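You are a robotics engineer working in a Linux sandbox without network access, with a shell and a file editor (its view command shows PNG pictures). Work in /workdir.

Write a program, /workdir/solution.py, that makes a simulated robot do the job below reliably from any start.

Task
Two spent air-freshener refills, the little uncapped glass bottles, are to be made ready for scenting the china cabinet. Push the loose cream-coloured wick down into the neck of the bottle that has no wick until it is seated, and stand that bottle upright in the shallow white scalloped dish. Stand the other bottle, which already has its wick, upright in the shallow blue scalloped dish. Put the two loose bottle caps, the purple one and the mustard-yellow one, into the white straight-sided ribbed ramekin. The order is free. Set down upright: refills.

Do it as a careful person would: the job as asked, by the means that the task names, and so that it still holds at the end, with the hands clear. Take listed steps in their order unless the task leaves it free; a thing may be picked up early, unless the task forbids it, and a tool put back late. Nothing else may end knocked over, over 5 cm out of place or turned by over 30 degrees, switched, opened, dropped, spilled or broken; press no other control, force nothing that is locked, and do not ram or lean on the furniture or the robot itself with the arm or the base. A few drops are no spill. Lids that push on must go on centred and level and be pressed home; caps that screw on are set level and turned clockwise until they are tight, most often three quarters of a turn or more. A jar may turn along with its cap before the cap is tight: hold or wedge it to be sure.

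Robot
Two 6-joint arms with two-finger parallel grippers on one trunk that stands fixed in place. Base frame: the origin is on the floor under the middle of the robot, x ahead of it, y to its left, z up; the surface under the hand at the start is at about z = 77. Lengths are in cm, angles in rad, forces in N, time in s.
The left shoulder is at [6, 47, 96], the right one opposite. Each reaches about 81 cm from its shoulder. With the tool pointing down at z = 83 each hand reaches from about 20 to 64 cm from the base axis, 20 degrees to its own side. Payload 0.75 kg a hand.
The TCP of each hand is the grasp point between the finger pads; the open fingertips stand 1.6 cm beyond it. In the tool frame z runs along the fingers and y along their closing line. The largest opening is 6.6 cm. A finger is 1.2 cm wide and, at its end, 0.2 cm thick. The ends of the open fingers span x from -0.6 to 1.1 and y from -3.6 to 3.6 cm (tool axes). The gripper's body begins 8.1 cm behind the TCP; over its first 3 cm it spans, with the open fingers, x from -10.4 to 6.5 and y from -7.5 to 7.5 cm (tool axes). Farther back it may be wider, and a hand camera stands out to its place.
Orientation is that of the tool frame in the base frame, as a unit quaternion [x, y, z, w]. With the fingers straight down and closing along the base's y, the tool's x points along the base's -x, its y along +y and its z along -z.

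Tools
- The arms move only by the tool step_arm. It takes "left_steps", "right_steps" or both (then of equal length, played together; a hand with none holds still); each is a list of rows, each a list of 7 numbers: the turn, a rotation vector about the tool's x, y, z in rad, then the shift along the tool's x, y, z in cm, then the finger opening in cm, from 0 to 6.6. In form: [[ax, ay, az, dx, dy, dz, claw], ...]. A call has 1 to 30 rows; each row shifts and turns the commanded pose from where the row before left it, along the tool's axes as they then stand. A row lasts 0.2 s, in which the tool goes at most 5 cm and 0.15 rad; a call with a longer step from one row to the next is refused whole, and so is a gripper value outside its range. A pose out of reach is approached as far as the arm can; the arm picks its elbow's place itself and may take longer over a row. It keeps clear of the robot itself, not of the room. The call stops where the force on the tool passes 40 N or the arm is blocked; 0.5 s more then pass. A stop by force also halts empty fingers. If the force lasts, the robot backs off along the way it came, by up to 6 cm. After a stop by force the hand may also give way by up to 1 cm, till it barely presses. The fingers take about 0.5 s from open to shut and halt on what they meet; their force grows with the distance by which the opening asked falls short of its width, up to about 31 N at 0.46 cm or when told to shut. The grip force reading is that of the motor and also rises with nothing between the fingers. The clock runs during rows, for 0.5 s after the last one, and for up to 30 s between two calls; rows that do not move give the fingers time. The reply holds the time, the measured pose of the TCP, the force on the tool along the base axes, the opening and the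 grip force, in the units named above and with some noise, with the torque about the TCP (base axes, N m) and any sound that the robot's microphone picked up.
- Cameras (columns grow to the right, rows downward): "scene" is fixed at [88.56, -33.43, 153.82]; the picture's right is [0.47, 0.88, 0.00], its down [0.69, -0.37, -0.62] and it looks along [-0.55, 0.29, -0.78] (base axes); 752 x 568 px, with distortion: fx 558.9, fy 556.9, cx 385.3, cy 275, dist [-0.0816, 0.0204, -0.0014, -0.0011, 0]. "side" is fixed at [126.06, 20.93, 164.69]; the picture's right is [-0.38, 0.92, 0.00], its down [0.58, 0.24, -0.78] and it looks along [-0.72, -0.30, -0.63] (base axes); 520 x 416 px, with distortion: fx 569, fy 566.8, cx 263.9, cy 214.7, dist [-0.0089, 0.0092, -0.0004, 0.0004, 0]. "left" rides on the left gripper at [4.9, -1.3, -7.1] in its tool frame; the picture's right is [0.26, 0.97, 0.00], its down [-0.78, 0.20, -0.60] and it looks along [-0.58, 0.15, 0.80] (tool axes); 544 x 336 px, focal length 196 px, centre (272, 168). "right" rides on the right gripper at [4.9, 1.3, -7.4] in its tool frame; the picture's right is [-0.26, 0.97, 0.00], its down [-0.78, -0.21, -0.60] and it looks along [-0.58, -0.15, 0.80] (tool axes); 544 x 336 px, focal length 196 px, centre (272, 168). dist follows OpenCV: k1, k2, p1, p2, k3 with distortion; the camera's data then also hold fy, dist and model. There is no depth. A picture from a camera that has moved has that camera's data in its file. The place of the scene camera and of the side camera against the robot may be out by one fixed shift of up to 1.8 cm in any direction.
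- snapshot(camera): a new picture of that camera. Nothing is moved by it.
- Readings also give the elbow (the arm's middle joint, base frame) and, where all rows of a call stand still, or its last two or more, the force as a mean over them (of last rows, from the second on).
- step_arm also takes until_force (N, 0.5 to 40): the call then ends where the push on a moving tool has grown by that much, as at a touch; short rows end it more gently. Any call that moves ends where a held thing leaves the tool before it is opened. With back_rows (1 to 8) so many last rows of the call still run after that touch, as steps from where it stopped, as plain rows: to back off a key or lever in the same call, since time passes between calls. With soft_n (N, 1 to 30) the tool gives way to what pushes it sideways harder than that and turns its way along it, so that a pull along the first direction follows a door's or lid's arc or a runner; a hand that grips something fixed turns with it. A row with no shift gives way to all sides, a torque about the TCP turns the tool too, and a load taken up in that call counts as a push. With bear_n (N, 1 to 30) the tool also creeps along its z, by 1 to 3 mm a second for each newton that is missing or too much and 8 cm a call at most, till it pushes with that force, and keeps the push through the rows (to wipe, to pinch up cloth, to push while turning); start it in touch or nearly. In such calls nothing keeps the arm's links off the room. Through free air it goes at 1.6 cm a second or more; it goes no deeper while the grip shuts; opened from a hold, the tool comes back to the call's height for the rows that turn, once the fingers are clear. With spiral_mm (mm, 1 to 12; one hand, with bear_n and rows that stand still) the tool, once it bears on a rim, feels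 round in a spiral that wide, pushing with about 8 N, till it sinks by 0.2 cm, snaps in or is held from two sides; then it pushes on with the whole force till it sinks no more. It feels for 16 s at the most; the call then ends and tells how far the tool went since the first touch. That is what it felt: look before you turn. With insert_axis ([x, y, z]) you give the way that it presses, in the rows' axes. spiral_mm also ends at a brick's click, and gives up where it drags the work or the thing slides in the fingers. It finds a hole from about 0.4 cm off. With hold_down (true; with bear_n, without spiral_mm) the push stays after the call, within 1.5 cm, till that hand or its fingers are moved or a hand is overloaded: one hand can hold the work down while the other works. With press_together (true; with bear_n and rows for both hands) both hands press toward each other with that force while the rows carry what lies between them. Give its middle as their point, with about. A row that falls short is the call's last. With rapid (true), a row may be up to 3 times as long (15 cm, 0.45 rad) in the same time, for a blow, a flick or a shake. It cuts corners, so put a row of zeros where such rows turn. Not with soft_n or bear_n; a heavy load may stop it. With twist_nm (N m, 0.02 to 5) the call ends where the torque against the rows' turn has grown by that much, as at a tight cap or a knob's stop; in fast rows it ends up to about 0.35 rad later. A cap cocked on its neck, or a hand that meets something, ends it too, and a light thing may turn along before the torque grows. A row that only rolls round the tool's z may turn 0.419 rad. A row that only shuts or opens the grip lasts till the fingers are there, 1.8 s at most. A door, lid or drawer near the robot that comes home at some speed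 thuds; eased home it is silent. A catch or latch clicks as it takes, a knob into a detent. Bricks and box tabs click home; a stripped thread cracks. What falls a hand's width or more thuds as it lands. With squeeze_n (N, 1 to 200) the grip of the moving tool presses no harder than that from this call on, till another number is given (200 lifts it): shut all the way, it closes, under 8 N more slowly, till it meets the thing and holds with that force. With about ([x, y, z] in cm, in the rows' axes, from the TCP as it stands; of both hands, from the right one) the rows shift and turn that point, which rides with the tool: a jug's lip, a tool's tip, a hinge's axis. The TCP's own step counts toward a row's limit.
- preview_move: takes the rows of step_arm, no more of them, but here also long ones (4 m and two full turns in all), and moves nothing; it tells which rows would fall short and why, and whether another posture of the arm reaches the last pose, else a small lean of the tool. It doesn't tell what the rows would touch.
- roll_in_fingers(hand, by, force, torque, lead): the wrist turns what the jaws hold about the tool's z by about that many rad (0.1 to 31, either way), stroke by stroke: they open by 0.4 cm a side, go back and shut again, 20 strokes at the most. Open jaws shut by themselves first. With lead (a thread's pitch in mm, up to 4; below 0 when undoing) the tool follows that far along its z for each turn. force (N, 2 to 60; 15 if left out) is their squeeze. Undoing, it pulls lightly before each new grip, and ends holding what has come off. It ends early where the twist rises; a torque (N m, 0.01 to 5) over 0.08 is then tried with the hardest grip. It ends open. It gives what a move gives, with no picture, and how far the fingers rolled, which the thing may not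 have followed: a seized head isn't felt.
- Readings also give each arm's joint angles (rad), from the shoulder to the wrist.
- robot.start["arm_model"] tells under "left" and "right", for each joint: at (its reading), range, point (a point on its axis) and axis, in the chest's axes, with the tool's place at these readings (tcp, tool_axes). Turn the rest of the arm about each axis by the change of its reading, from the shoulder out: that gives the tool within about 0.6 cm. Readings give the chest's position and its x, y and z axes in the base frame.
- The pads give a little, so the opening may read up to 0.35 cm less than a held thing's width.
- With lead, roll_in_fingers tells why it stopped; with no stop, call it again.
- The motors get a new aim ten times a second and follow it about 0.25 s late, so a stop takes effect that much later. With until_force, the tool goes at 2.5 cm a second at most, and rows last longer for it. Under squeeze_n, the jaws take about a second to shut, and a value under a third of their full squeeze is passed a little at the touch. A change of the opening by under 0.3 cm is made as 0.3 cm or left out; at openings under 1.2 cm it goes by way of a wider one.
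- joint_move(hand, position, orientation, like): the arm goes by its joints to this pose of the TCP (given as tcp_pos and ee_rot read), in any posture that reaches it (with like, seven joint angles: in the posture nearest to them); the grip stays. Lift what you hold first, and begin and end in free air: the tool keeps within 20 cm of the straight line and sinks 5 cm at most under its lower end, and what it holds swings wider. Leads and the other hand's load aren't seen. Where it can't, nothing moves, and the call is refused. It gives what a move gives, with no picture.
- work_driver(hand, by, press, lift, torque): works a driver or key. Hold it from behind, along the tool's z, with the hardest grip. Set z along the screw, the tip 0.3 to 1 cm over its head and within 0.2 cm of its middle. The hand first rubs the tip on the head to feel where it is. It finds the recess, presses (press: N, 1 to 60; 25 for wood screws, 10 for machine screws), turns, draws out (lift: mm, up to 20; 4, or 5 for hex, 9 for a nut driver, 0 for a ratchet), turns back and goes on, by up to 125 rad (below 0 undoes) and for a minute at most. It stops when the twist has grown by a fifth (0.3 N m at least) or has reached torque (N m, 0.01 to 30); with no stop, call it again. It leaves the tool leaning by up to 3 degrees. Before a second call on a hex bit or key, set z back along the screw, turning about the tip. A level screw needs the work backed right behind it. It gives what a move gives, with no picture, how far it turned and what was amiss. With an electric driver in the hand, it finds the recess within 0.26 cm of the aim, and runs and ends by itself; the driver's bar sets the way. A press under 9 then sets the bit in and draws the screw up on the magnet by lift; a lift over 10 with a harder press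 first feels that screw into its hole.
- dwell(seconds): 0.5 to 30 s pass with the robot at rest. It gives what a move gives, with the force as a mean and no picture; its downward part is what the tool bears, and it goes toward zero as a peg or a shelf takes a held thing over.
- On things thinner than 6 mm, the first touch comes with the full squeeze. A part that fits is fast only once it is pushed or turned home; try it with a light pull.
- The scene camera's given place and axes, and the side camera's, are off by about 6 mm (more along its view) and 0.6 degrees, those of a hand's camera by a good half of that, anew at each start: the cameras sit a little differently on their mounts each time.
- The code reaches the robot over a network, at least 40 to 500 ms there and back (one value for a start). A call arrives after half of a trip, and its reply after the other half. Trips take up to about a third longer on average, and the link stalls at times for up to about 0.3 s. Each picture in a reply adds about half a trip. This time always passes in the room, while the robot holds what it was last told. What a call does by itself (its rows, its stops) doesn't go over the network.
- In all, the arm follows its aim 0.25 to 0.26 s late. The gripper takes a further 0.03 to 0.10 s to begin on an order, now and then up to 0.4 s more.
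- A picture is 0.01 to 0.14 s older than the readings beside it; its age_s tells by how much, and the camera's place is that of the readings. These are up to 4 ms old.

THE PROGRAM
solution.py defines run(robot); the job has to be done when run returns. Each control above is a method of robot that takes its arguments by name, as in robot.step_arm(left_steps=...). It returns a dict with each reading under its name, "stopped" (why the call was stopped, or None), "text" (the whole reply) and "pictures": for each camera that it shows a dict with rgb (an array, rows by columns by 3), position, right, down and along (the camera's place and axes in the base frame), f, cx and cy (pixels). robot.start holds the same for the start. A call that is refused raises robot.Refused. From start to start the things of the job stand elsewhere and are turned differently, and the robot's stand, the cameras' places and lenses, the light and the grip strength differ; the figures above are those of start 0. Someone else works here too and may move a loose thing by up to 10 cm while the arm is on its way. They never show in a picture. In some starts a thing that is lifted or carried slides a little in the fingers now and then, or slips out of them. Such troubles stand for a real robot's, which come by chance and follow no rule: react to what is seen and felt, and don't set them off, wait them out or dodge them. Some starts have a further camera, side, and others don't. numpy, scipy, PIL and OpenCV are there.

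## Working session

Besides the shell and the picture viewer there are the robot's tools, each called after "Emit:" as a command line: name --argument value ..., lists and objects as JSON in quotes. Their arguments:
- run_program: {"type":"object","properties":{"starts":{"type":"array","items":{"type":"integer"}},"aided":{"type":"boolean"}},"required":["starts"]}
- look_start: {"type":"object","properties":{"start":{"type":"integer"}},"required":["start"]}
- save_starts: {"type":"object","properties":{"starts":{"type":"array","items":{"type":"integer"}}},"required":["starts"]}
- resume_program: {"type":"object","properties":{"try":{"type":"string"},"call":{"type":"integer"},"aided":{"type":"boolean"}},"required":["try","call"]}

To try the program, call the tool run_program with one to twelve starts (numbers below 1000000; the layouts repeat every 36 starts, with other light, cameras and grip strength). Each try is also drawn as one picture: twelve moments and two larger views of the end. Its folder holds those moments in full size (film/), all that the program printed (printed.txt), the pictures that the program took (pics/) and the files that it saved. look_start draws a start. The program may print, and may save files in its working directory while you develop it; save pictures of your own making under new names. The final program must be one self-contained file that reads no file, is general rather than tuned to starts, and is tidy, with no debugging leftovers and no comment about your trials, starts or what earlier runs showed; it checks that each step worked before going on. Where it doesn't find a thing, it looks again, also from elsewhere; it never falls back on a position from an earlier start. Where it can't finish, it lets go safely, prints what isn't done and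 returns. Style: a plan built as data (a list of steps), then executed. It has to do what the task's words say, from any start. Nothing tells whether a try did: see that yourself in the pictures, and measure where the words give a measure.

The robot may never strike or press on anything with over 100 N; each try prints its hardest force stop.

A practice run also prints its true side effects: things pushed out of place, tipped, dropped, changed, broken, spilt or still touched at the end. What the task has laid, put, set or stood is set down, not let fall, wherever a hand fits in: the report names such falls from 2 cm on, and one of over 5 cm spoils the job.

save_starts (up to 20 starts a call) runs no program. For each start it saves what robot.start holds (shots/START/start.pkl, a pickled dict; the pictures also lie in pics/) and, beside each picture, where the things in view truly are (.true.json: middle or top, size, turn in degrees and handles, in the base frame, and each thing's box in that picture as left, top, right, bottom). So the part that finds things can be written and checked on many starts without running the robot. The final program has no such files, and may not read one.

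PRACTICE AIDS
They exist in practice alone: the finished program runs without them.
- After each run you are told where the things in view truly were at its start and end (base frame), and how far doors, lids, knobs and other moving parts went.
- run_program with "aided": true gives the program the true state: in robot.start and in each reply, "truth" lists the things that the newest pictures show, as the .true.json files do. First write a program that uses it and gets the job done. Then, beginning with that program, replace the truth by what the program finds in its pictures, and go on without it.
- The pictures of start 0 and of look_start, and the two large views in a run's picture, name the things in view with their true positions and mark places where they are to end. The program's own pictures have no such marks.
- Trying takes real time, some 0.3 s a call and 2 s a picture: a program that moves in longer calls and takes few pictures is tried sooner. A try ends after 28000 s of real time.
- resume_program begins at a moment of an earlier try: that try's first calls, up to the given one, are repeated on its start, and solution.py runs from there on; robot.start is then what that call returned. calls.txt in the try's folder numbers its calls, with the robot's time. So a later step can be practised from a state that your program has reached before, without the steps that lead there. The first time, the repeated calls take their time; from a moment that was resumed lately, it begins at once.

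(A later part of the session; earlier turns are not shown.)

```bash
cd /workdir/dev; grep -v " grip \|^      [a-z]" ../runs/018_start23/notes.txt | cut -c1-190 | sed -n 1,75p
```

```text
49 calibrate  -> None [ 0.    0.36 -0.26 -3.22 -3.41  0.44] [-0.16  0.41 -0.34]
49 displace [0. 0. 0.]  -> None 
49 survey right -> None unseen set()
49 best_way purple cap ramekin -> Way(cost=np.float64(5.193812080083637), arm=<<run_path>.Arm object at 0x7fa5dcf97d90>, tilt=1.0, place='ramekin') 5.19 left 1.0
49 best_way purple cap purple cap[28.  2. 77.] sc 0.92 -> Way(cost=np.float64(0.3179740259909278), arm=<<run_path>.Arm object at 0x7fa5dcf8a120>, tilt=0.15, place=Thing(kind='purple cap', fo
49 best_way purple cap ramekin purple cap[28.  2. 77.] sc 0.92 -> Way(cost=np.float64(4.052181863584577), arm=<<run_path>.Arm object at 0x7fa5dcf97d90>, tilt=0.85, place='ramekin') 4.05 left
98 calibrate  -> None [-0.    0.06  0.15  2.4   0.43  1.01] [-0.1   0.13  0.55]
98 displace [ 1.43 -1.65 -0.13]  -> None 
102 notice  -> True purple cap: purple cap[ 32.76 -21.4   77.19] sc 0.96
111 lower False r 71 left 0.15 xy [0.08 0.03] Fz 7.8 short 29 17 15 13 15
114       truth lavender refill cap [30.9, -20.2, 80.8] 0
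114 take  -> None purple cap op 2.37 foot [3.07 0.   1.78] tilt 1.01 q [-1.34  1.06  0.92  1.13  0.53 -1.42]
115       truth lavender refill cap [59.3, 8.5, 85.0] 0
117 notice  -> True ramekin: ramekin[58.26  7.81 76.9 ] sc 0.70
118       truth lavender refill cap [58.7, 8.9, 84.8] 1
119       truth lavender refill cap [58.6, 8.6, 84.9] 0
120       truth lavender refill cap [58.6, 8.6, 84.4] 0
121       truth lavender refill cap [58.6, 8.6, 84.1] 0
122       truth lavender refill cap [58.6, 8.7, 83.6] 0
123       truth lavender refill cap [58.6, 8.6, 83.1] 1
124       truth lavender refill cap [58.7, 8.5, 82.8] 0
125       truth lavender refill cap [58.7, 8.5, 82.5] 0
127 lower True r 65 left 4.00 xy [ 0.1  -0.44] Fz 4.7 short 25 11 21 9 -4 8 18 31 52
127 carry TROUBLE the purple cap did not come to rest where it should
127 MAKE SAFE <run_path>.Trouble: the purple cap did not come to rest where it should
131       truth lavender refill cap [58.5, 8.7, 84.0] 1
133       truth lavender refill cap [30.9, -20.5, 83.3] 2
137       truth lavender refill cap [30.9, -20.6, 82.6] 2
138       truth lavender refill cap [30.9, -20.6, 82.3] 2
139       truth lavender refill cap [30.9, -20.6, 81.9] 2
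140       truth lavender refill cap [30.9, -20.6, 81.5] 2
141       truth lavender refill cap [30.9, -20.7, 81.1] 2
142       truth lavender refill cap [30.9, -20.7, 80.8] 2
143       truth lavender refill cap [30.9, -20.7, 80.4] 2
144       truth lavender refill cap [30.9, -20.7, 79.8] 2
146       truth lavender refill cap [30.9, -20.7, 79.3] 2
147       truth lavender refill cap [30.9, -20.8, 79.0] 2
148 lower True r 72 left 1.70 xy [-0.07 -0.39] Fz 7.5 short 6 15 24 22 15 14 32 29 6 28 31 48 90
152 let_go  -> None 
204 survey right -> None unseen set()
204 best_way purple cap ramekin -> Way(cost=np.float64(3.8438947183437393), arm=<<run_path>.Arm object at 0x7fa5dcf97d90>, tilt=0.85, place='ramekin') 3.84 left 0.85
210 notice  -> True purple cap: purple cap[ 32.94 -21.89  77.17] sc 0.96
216 lower True r 72 left 3.17 xy [-0.01 -0.31] Fz 4.2 short 15 79
216 take TROUBLE the hand met something above the purple cap
216 carry TROUBLE the hand met something above the purple cap
216 MAKE SAFE <run_path>.Trouble: the hand met something above the purple cap
271 survey right -> None unseen set()
271 best_way yellow cap ramekin -> Way(cost=inf, arm=None, tilt=None, place=None) inf None None
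271 best_way yellow cap yellow cap[28.  2. 77.] sc 0.93 -> Way(cost=np.float64(0.021419344754846276), arm=<<run_path>.Arm object at 0x7fa5dcf8a120>, tilt=0.15, place=Thing(kind='yellow cap',
271 best_way yellow cap ramekin yellow cap[28.  2. 77.] sc 0.93 -> Way(cost=np.float64(2.751080149321754), arm=<<run_path>.Arm object at 0x7fa5dcf97d90>, tilt=0.55, place='ramekin') 2.75 lef
275 notice  -> True yellow cap: yellow cap[ 56.09 -39.73  76.89] sc 0.91
284 lower False r 51 left -0.00 xy [-0.03  0.2 ] Fz 5.9 short 6 4 -5 -0 -0
285       truth vanilla refill cap [54.8, -38.5, 79.0] 0
287       truth vanilla refill cap [54.8, -38.5, 81.2] 0
287 take  -> None yellow cap op 2.38 foot [ 0.42 -0.    3.2 ] tilt 0.15 q [0.15 0.6  1.51 0.   0.88 0.  ]
288       truth vanilla refill cap [25.8, 2.4, 83.3] 0
291       truth vanilla refill cap [25.8, 2.6, 83.0] 0
292       truth vanilla refill cap [25.8, 2.7, 82.5] 0
293       truth vanilla refill cap [25.8, 2.7, 82.2] 3
294       truth vanilla refill cap [25.8, 2.8, 81.8] 3
295       truth vanilla refill cap [25.8, 2.8, 81.4] 3
296       truth vanilla refill cap [25.8, 2.8, 81.0] 3
297       truth vanilla refill cap [25.8, 2.7, 80.6] 3
298       truth vanilla refill cap [25.7, 2.7, 80.1] 3
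299       truth vanilla refill cap [25.8, 2.7, 79.8] 3
300       truth vanilla refill cap [25.8, 2.8, 79.3] 3
302 lower True r 54 left 1.57 xy [-0.03  0.16] Fz 9.7 short 4 -6 -0 1 0 -3 -1 -5 -1 -10 5 40
306 let_go  -> None 
310 notice  -> True yellow cap: yellow cap[28.04  2.54 77.  ] sc 0.80
310 carry  -> None yellow cap right 0.15 yellow cap[28.  2. 77.] sc 0.93
310 best_way yellow cap ramekin -> Way(cost=np.float64(2.757953935983699), arm=<<run_path>.Arm object at 0x7fa5dcf97d90>, tilt=0.55, place='ramekin') 2.76 left 0.55
316 notice  -> True yellow cap: yellow cap[27.8   1.78 77.  ] sc 0.95
325 lower False r 48 left -0.03 xy [0.31 0.04] Fz 5.5 short 7 -15 5 -10 -3
326       truth vanilla refill cap [26.2, 2.8, 79.0] 0
328       truth vanilla refill cap [26.1, 2.8, 81.1] 0
```

```bash
cd /workdir/dev; grep -v " grip \|truth" ../runs/018_start24/notes.txt | cut -c1-150 | grep -v "dab\|lower" | sed -n 1,200p | grep -v "^      \(white\|blue\|wick\|bare\)"
```

```text
49 calibrate  -> None [ 0.    0.21  0.17 -0.96 -0.66  4.51] [ 0.3  -0.11 -0.72]
49 displace [0.   0.   0.19]  -> None 
49 survey right -> None unseen set()
      ramekin: ramekin[63.51 11.65 76.86] sc 0.72
      purple cap: purple cap[ 43.38 -11.57  77.25] sc 0.96
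      yellow cap: yellow cap[ 50.62 -25.43  77.13] sc 0.91
49 best_way purple cap ramekin -> Way(cost=np.float64(4.360296407840039), arm=<<run_path>.Arm object at 0x7fcaf8e7fd90>, tilt=0.7, place='ramekin') 4.
98 calibrate  -> None [-0.   -0.24 -0.33 -6.6   1.59 -2.12] [ 0.08 -0.11  0.04]
98 displace [ 2.77  1.85 -0.04]  -> None 
102 notice  -> True purple cap: purple cap[ 43.31 -10.9   77.25] sc 0.96
108 notice  -> True purple cap: purple cap[47.76 -8.23 77.25] sc 0.96
111 notice  -> True purple cap: purple cap[47.9  -8.19 77.25] sc 0.95
123 take  -> None purple cap op 2.44 foot [1.88 0.   2.44] tilt 0.70 q [-1.    0.97  0.93  0.21  0.56 -0.31]
126 notice  -> True ramekin: ramekin[64.55 11.3  76.86] sc 0.60
129 notice  -> True ramekin: ramekin[64.79 11.1  76.86] sc 0.65
148 let_go  -> None 
152 notice  -> True purple cap: purple cap[66.47  9.55 77.66] sc 0.85
152 carry  -> None purple cap left 0.7 ramekin
152 best_way yellow cap ramekin -> Way(cost=inf, arm=None, tilt=None, place=None) inf None None
152 best_way yellow cap yellow cap[34. -4. 77.] sc 0.91 -> Way(cost=np.float64(0.0393640006456418), arm=<<run_path>.Arm object at 0x7fcaf8e72120>, til
152 best_way yellow cap ramekin yellow cap[34. -4. 77.] sc 0.91 -> Way(cost=np.float64(1.6609653612380169), arm=<<run_path>.Arm object at 0x7fcaf8e7fd
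157 notice  -> True yellow cap: yellow cap[ 50.59 -25.51  77.13] sc 0.95
169 take  -> None yellow cap op 2.41 foot [ 0.38 -0.    3.12] tilt 0.15 q [0.45 0.58 1.56 0.   0.86 0.  ]
188 let_go  -> None 
192 notice  -> True yellow cap: yellow cap[34.04 -3.64 77.  ] sc 0.94
192 carry  -> None yellow cap right 0.15 yellow cap[34. -4. 77.] sc 0.91
192 best_way yellow cap ramekin -> Way(cost=np.float64(1.66630690880476), arm=<<run_path>.Arm object at 0x7fcaf8e7fd90>, tilt=0.55, place='ramekin') 1
197 notice  -> True yellow cap: yellow cap[34.35 -2.82 77.  ] sc 0.93
209 take  -> None yellow cap op 2.41 foot [1.54 0.   2.85] tilt 0.55 q [-1.26  0.72  1.37  0.6   0.78 -1.26]
212 notice  -> True ramekin: ramekin[64.44 11.27 76.86] sc 0.75
230 let_go  -> None 
234 notice  -> True yellow cap: yellow cap[63.22 11.93 77.66] sc 0.74
234 carry  -> None yellow cap left 0.55 ramekin
234 best_way wicked bottle blue dish -> Way(cost=np.float64(1.5012354605054183), arm=<<run_path>.Arm object at 0x7fcaf8e72120>, tilt=0.35, place='blue
239 notice  -> True wicked bottle: bottle[ 51.3  -14.36  76.98] sc 1.12 proud
256 take  -> None wicked bottle op 4.03 foot [ 1.08 -0.    2.46] tilt 0.35 q [ 0.59  0.69  1.43  0.19  0.71 -0.47]
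259 slid_bottle  -> None 
259 notice  -> True blue dish: blue dish[40.16  6.62 76.99] sc 0.99
275 slid_bottle  -> None 
279 let_go  -> None 
283 notice  -> True wicked bottle: bottle[40.47  6.84 77.39] sc 0.97 proud
283 carry  -> None wicked bottle right 0.35 blue dish
287 notice  -> True wick: wick[ 44.16 -24.29  77.56][0. 1. 0.] sc 1.00
309 take  -> None wick op 0.48 foot [ 3.62 -0.04  3.65] tilt 1.04 q [ 0.78  0.87  1.17 -0.36  1.49 -0.7 ]
312 notice  -> True bare bottle: bottle[ 60.22 -35.62  76.9 ] sc 0.56
318 wick_slide  -> 0.22 
318 aim  -> [ 0.46  0.6   1.83 -1.72  0.72  2.3 ] bottle[ 60.24 -35.65  76.92] sc 0.99
384 thread  -> None true wick [60.2, -35.1, 81.6] t0 bottle [60.2, -35.1, 80.0] t0
388 notice  -> True bare bottle: bottle[ 60.42 -35.47  76.92] sc 1.08 proud
405   !! step_arm ['heard: snap']
409 press  -> True true wick [60.2, -35.1, 81.5] t0 bottle [60.2, -35.1, 80.0] t0
412 notice  -> True bare bottle: bottle[ 60.41 -35.47  76.92] sc 1.09 proud
412 press_home  -> None seated True true wick [60.2, -35.1, 81.5] t0 bottle [60.2, -35.1, 80.0] t0
412 best_way bare bottle white dish -> Way(cost=np.float64(2.06601205341242), arm=<<run_path>.Arm object at 0x7fcaf8e72120>, tilt=0.55, place='white d
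416 notice  -> True bare bottle: bottle[ 60.24 -35.62  76.92] sc 1.01 proud
433 take  -> None bare bottle op 3.85 foot [1.37 0.   2.08] tilt 0.56 q [ 0.06  0.69  1.49  0.68  0.72 -1.36]
436 slid_bottle  -> None 
436 notice  -> True white dish: white dish[ 65.58 -16.93  76.84] sc 1.00
451 slid_bottle  -> None 
455 let_go  -> None 
459 notice  -> True bare bottle: bottle[ 66.06 -16.77  77.24] sc 0.81 proud
459 carry  -> None bare bottle right 0.55 white dish
506 survey right -> None unseen {'yellow cap', 'purple cap'}
      ramekin: ramekin[74.92 -4.51 76.09] sc 0.59
      purple cap: purple cap[66.12  9.72 77.66] sc 0.85
      yellow cap: yellow cap[63.22 11.93 77.66] sc 0.74
556 survey left -> None unseen {'yellow cap', 'purple cap'}
      ramekin: ramekin[74.92 -4.51 76.09] sc 0.59
      purple cap: purple cap[66.12  9.72 77.66] sc 0.85
      yellow cap: yellow cap[63.22 11.93 77.66] sc 0.74
556 best_way purple cap ramekin -> Way(cost=inf, arm=None, tilt=None, place=None) inf None None
556 best_way purple cap purple cap[34. -4. 77.] sc 0.85 -> Way(cost=np.float64(1.4060184523917763), arm=<<run_path>.Arm object at 0x7fcaf8e7fd90>, til
556 best_way purple cap ramekin purple cap[34. -4. 77.] sc 0.85 -> Way(cost=inf, arm=None, tilt=None, place=None) inf None None
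556 carry TROUBLE neither hand can get the purple cap to its place
556 MAKE SAFE <run_path>.Trouble: neither hand can get the purple cap to its place
609 survey right -> None unseen {'purple cap'}
      ramekin: ramekin[74.94 -4.5  76.1 ] sc 0.61
      purple cap: purple cap[66.12  9.72 77.66] sc 0.85
      yellow cap: yellow cap[73.39  5.09 78.47][0.95 0.32 0.  ] sc 0.66
659 survey left -> None unseen {'purple cap'}
      ramekin: ramekin[74.94 -4.5  76.1 ] sc 0.61
      purple cap: purple cap[66.12  9.72 77.66] sc 0.85
      yellow cap: yellow cap[73.39  5.09 78.47][0.95 0.32 0.  ] sc 0.66
659 best_way yellow cap yellow cap[ 43.4  -18.54  77.  ] sc 0.66 -> Way(cost=inf, arm=None, tilt=None, place=None) inf None None
659 best_way yellow cap yellow cap[48.2  22.28 77.  ] sc 0.66 -> Way(cost=inf, arm=None, tilt=None, place=None) inf None None
659 best_way yellow cap yellow cap[ 41.4  -18.54  78.25][1. 0. 0.] sc 0.66 -> Way(cost=inf, arm=None, tilt=None, place=None) inf None None
659 best_way yellow cap yellow cap[ 41.67 -19.54  78.25][0.87 0.5  0.  ] sc 0.66 -> Way(cost=inf, arm=None, tilt=None, place=None) inf None None
659 best_way yellow cap yellow cap[ 42.4  -20.27  78.25][0.5  0.87 0.  ] sc 0.66 -> Way(cost=inf, arm=None, tilt=None, place=None) inf None None
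659 best_way yellow cap yellow cap[ 43.4  -20.54  78.25][0. 1. 0.] sc 0.66 -> Way(cost=inf, arm=None, tilt=None, place=None) inf None None
659 best_way yellow cap yellow cap[ 44.4  -20.27  78.25][-0.5   0.87  0.  ] sc 0.66 -> Way(cost=inf, arm=None, tilt=None, place=None) inf None None
659 best_way yellow cap yellow cap[ 45.13 -19.54  78.25][-0.87  0.5   0.  ] sc 0.66 -> Way(cost=inf, arm=None, tilt=None, place=None) inf None None
659 best_way yellow cap yellow cap[ 45.4  -18.54  78.25][-1.  0.  0.] sc 0.66 -> Way(cost=inf, arm=None, tilt=None, place=None) inf None None
659 best_way yellow cap yellow cap[ 45.13 -17.54  78.25][-0.87 -0.5   0.  ] sc 0.66 -> Way(cost=inf, arm=None, tilt=None, place=None) inf None None
659 best_way yellow cap yellow cap[ 44.4  -16.81  78.25][-0.5  -0.87  0.  ] sc 0.66 -> Way(cost=inf, arm=None, tilt=None, place=None) inf None None
659 best_way yellow cap yellow cap[ 43.4  -16.54  78.25][-0. -1.  0.] sc 0.66 -> Way(cost=inf, arm=None, tilt=None, place=None) inf None None
659 best_way yellow cap yellow cap[ 42.4  -16.81  78.25][ 0.5  -0.87  0.  ] sc 0.66 -> Way(cost=inf, arm=None, tilt=None, place=None) inf None None
659 best_way yellow cap yellow cap[ 41.67 -17.54  78.25][ 0.87 -0.5   0.  ] sc 0.66 -> Way(cost=inf, arm=None, tilt=None, place=None) inf None None
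659 best_way yellow cap yellow cap[46.2  22.28 78.25][1. 0. 0.] sc 0.66 -> Way(cost=inf, arm=None, tilt=None, place=None) inf None None
659 best_way yellow cap yellow cap[46.47 21.28 78.25][0.87 0.5  0.  ] sc 0.66 -> Way(cost=inf, arm=None, tilt=None, place=None) inf None None
659 best_way yellow cap yellow cap[47.2  20.55 78.25][0.5  0.87 0.  ] sc 0.66 -> Way(cost=inf, arm=None, tilt=None, place=None) inf None None
659 best_way yellow cap yellow cap[48.2  20.28 78.25][0. 1. 0.] sc 0.66 -> Way(cost=inf, arm=None, tilt=None, place=None) inf None None
659 best_way yellow cap yellow cap[49.2  20.55 78.25][-0.5   0.87  0.  ] sc 0.66 -> Way(cost=inf, arm=None, tilt=None, place=None) inf None None
659 best_way yellow cap yellow cap[49.93 21.28 78.25][-0.87  0.5   0.  ] sc 0.66 -> Way(cost=inf, arm=None, tilt=None, place=None) inf None None
659 best_way yellow cap yellow cap[50.2  22.28 78.25][-1.  0.  0.] sc 0.66 -> Way(cost=inf, arm=None, tilt=None, place=None) inf None None
659 best_way yellow cap yellow cap[49.93 23.28 78.25][-0.87 -0.5   0.  ] sc 0.66 -> Way(cost=inf, arm=None, tilt=None, place=None) inf None None
659 best_way yellow cap yellow cap[49.2  24.01 78.25][-0.5  -0.87  0.  ] sc 0.66 -> Way(cost=inf, arm=None, tilt=None, place=None) inf None None
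659 best_way yellow cap yellow cap[48.2  24.28 78.25][-0. -1.  0.] sc 0.66 -> Way(cost=inf, arm=None, tilt=None, place=None) inf None None
659 best_way yellow cap yellow cap[47.2  24.01 78.25][ 0.5  -0.87  0.  ] sc 0.66 -> Way(cost=inf, arm=None, tilt=None, place=None) inf None None
659 best_way yellow cap yellow cap[46.47 23.28 78.25][ 0.87 -0.5   0.  ] sc 0.66 -> Way(cost=inf, arm=None, tilt=None, place=None) inf None None
659 turning_way  -> Way(cost=inf, arm=None, tilt=None, place=None) inf None None None
659 carry TROUBLE neither hand can get the yellow cap to its place
659 MAKE SAFE <run_path>.Trouble: neither hand can get the yellow cap to its place
713 survey right -> None unseen {'purple cap'}
      ramekin: ramekin[74.92 -4.51 76.14] sc 0.60
      purple cap: purple cap[66.12  9.72 77.66] sc 0.85
      yellow cap: yellow cap[69.92  5.56 78.4 ][ 1.   -0.02  0.  ] sc 0.67
763 survey left -> None unseen {'purple cap'}
      ramekin: ramekin[74.92 -4.51 76.14] sc 0.60
      purple cap: purple cap[66.12  9.72 77.66] sc 0.85
      yellow cap: yellow cap[69.92  5.56 78.4 ][ 1.   -0.02  0.  ] sc 0.67
763 best_way purple cap ramekin -> Way(cost=inf, arm=None, tilt=None, place=None) inf None None
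763 best_way purple cap purple cap[34. -4. 77.] sc 0.85 -> Way(cost=np.float64(1.2455919158109297), arm=<<run_path>.Arm object at 0x7fcaf8e7fd90>, til
763 best_way purple cap ramekin purple cap[34. -4. 77.] sc 0.85 -> Way(cost=inf, arm=None, tilt=None, place=None) inf None None
763 carry TROUBLE neither hand can get the purple cap to its place
763 MAKE SAFE <run_path>.Trouble: neither hand can get the purple cap to its place
817 survey right -> None unseen {'purple cap'}
      ramekin: ramekin[74.9  -4.5  76.07] sc 0.59
      purple cap: purple cap[66.12  9.72 77.66] sc 0.85
      yellow cap: yellow cap[71.63  5.6  78.26][ 1.   -0.02  0.  ] sc 0.70
867 survey left -> None unseen {'purple cap'}
      ramekin: ramekin[74.9  -4.5  76.07] sc 0.59
      purple cap: purple cap[66.12  9.72 77.66] sc 0.85
      yellow cap: yellow cap[71.63  5.6  78.26][ 1.   -0.02  0.  ] sc 0.70
867 best_way purple cap ramekin -> Way(cost=inf, arm=None, tilt=None, place=None) inf None None
867 best_way purple cap purple cap[34. -4. 77.] sc 0.85 -> Way(cost=np.float64(1.2455919158109297), arm=<<run_path>.Arm object at 0x7fcaf8e7fd90>, til
867 best_way purple cap ramekin purple cap[34. -4. 77.] sc 0.85 -> Way(cost=inf, arm=None, tilt=None, place=None) inf None None
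867 carry TROUBLE neither hand can get the purple cap to its place
867 MAKE SAFE <run_path>.Trouble: neither hand can get the purple cap to its place
921 survey right -> None unseen set()
      ramekin: ramekin[63.01 11.61 76.97] sc 0.57
      purple cap: purple cap[65.05 10.21 77.75] sc 0.80
      yellow cap: yellow cap[62.35 12.7  77.48] sc 0.50
922 wall 1879 from 8913
```

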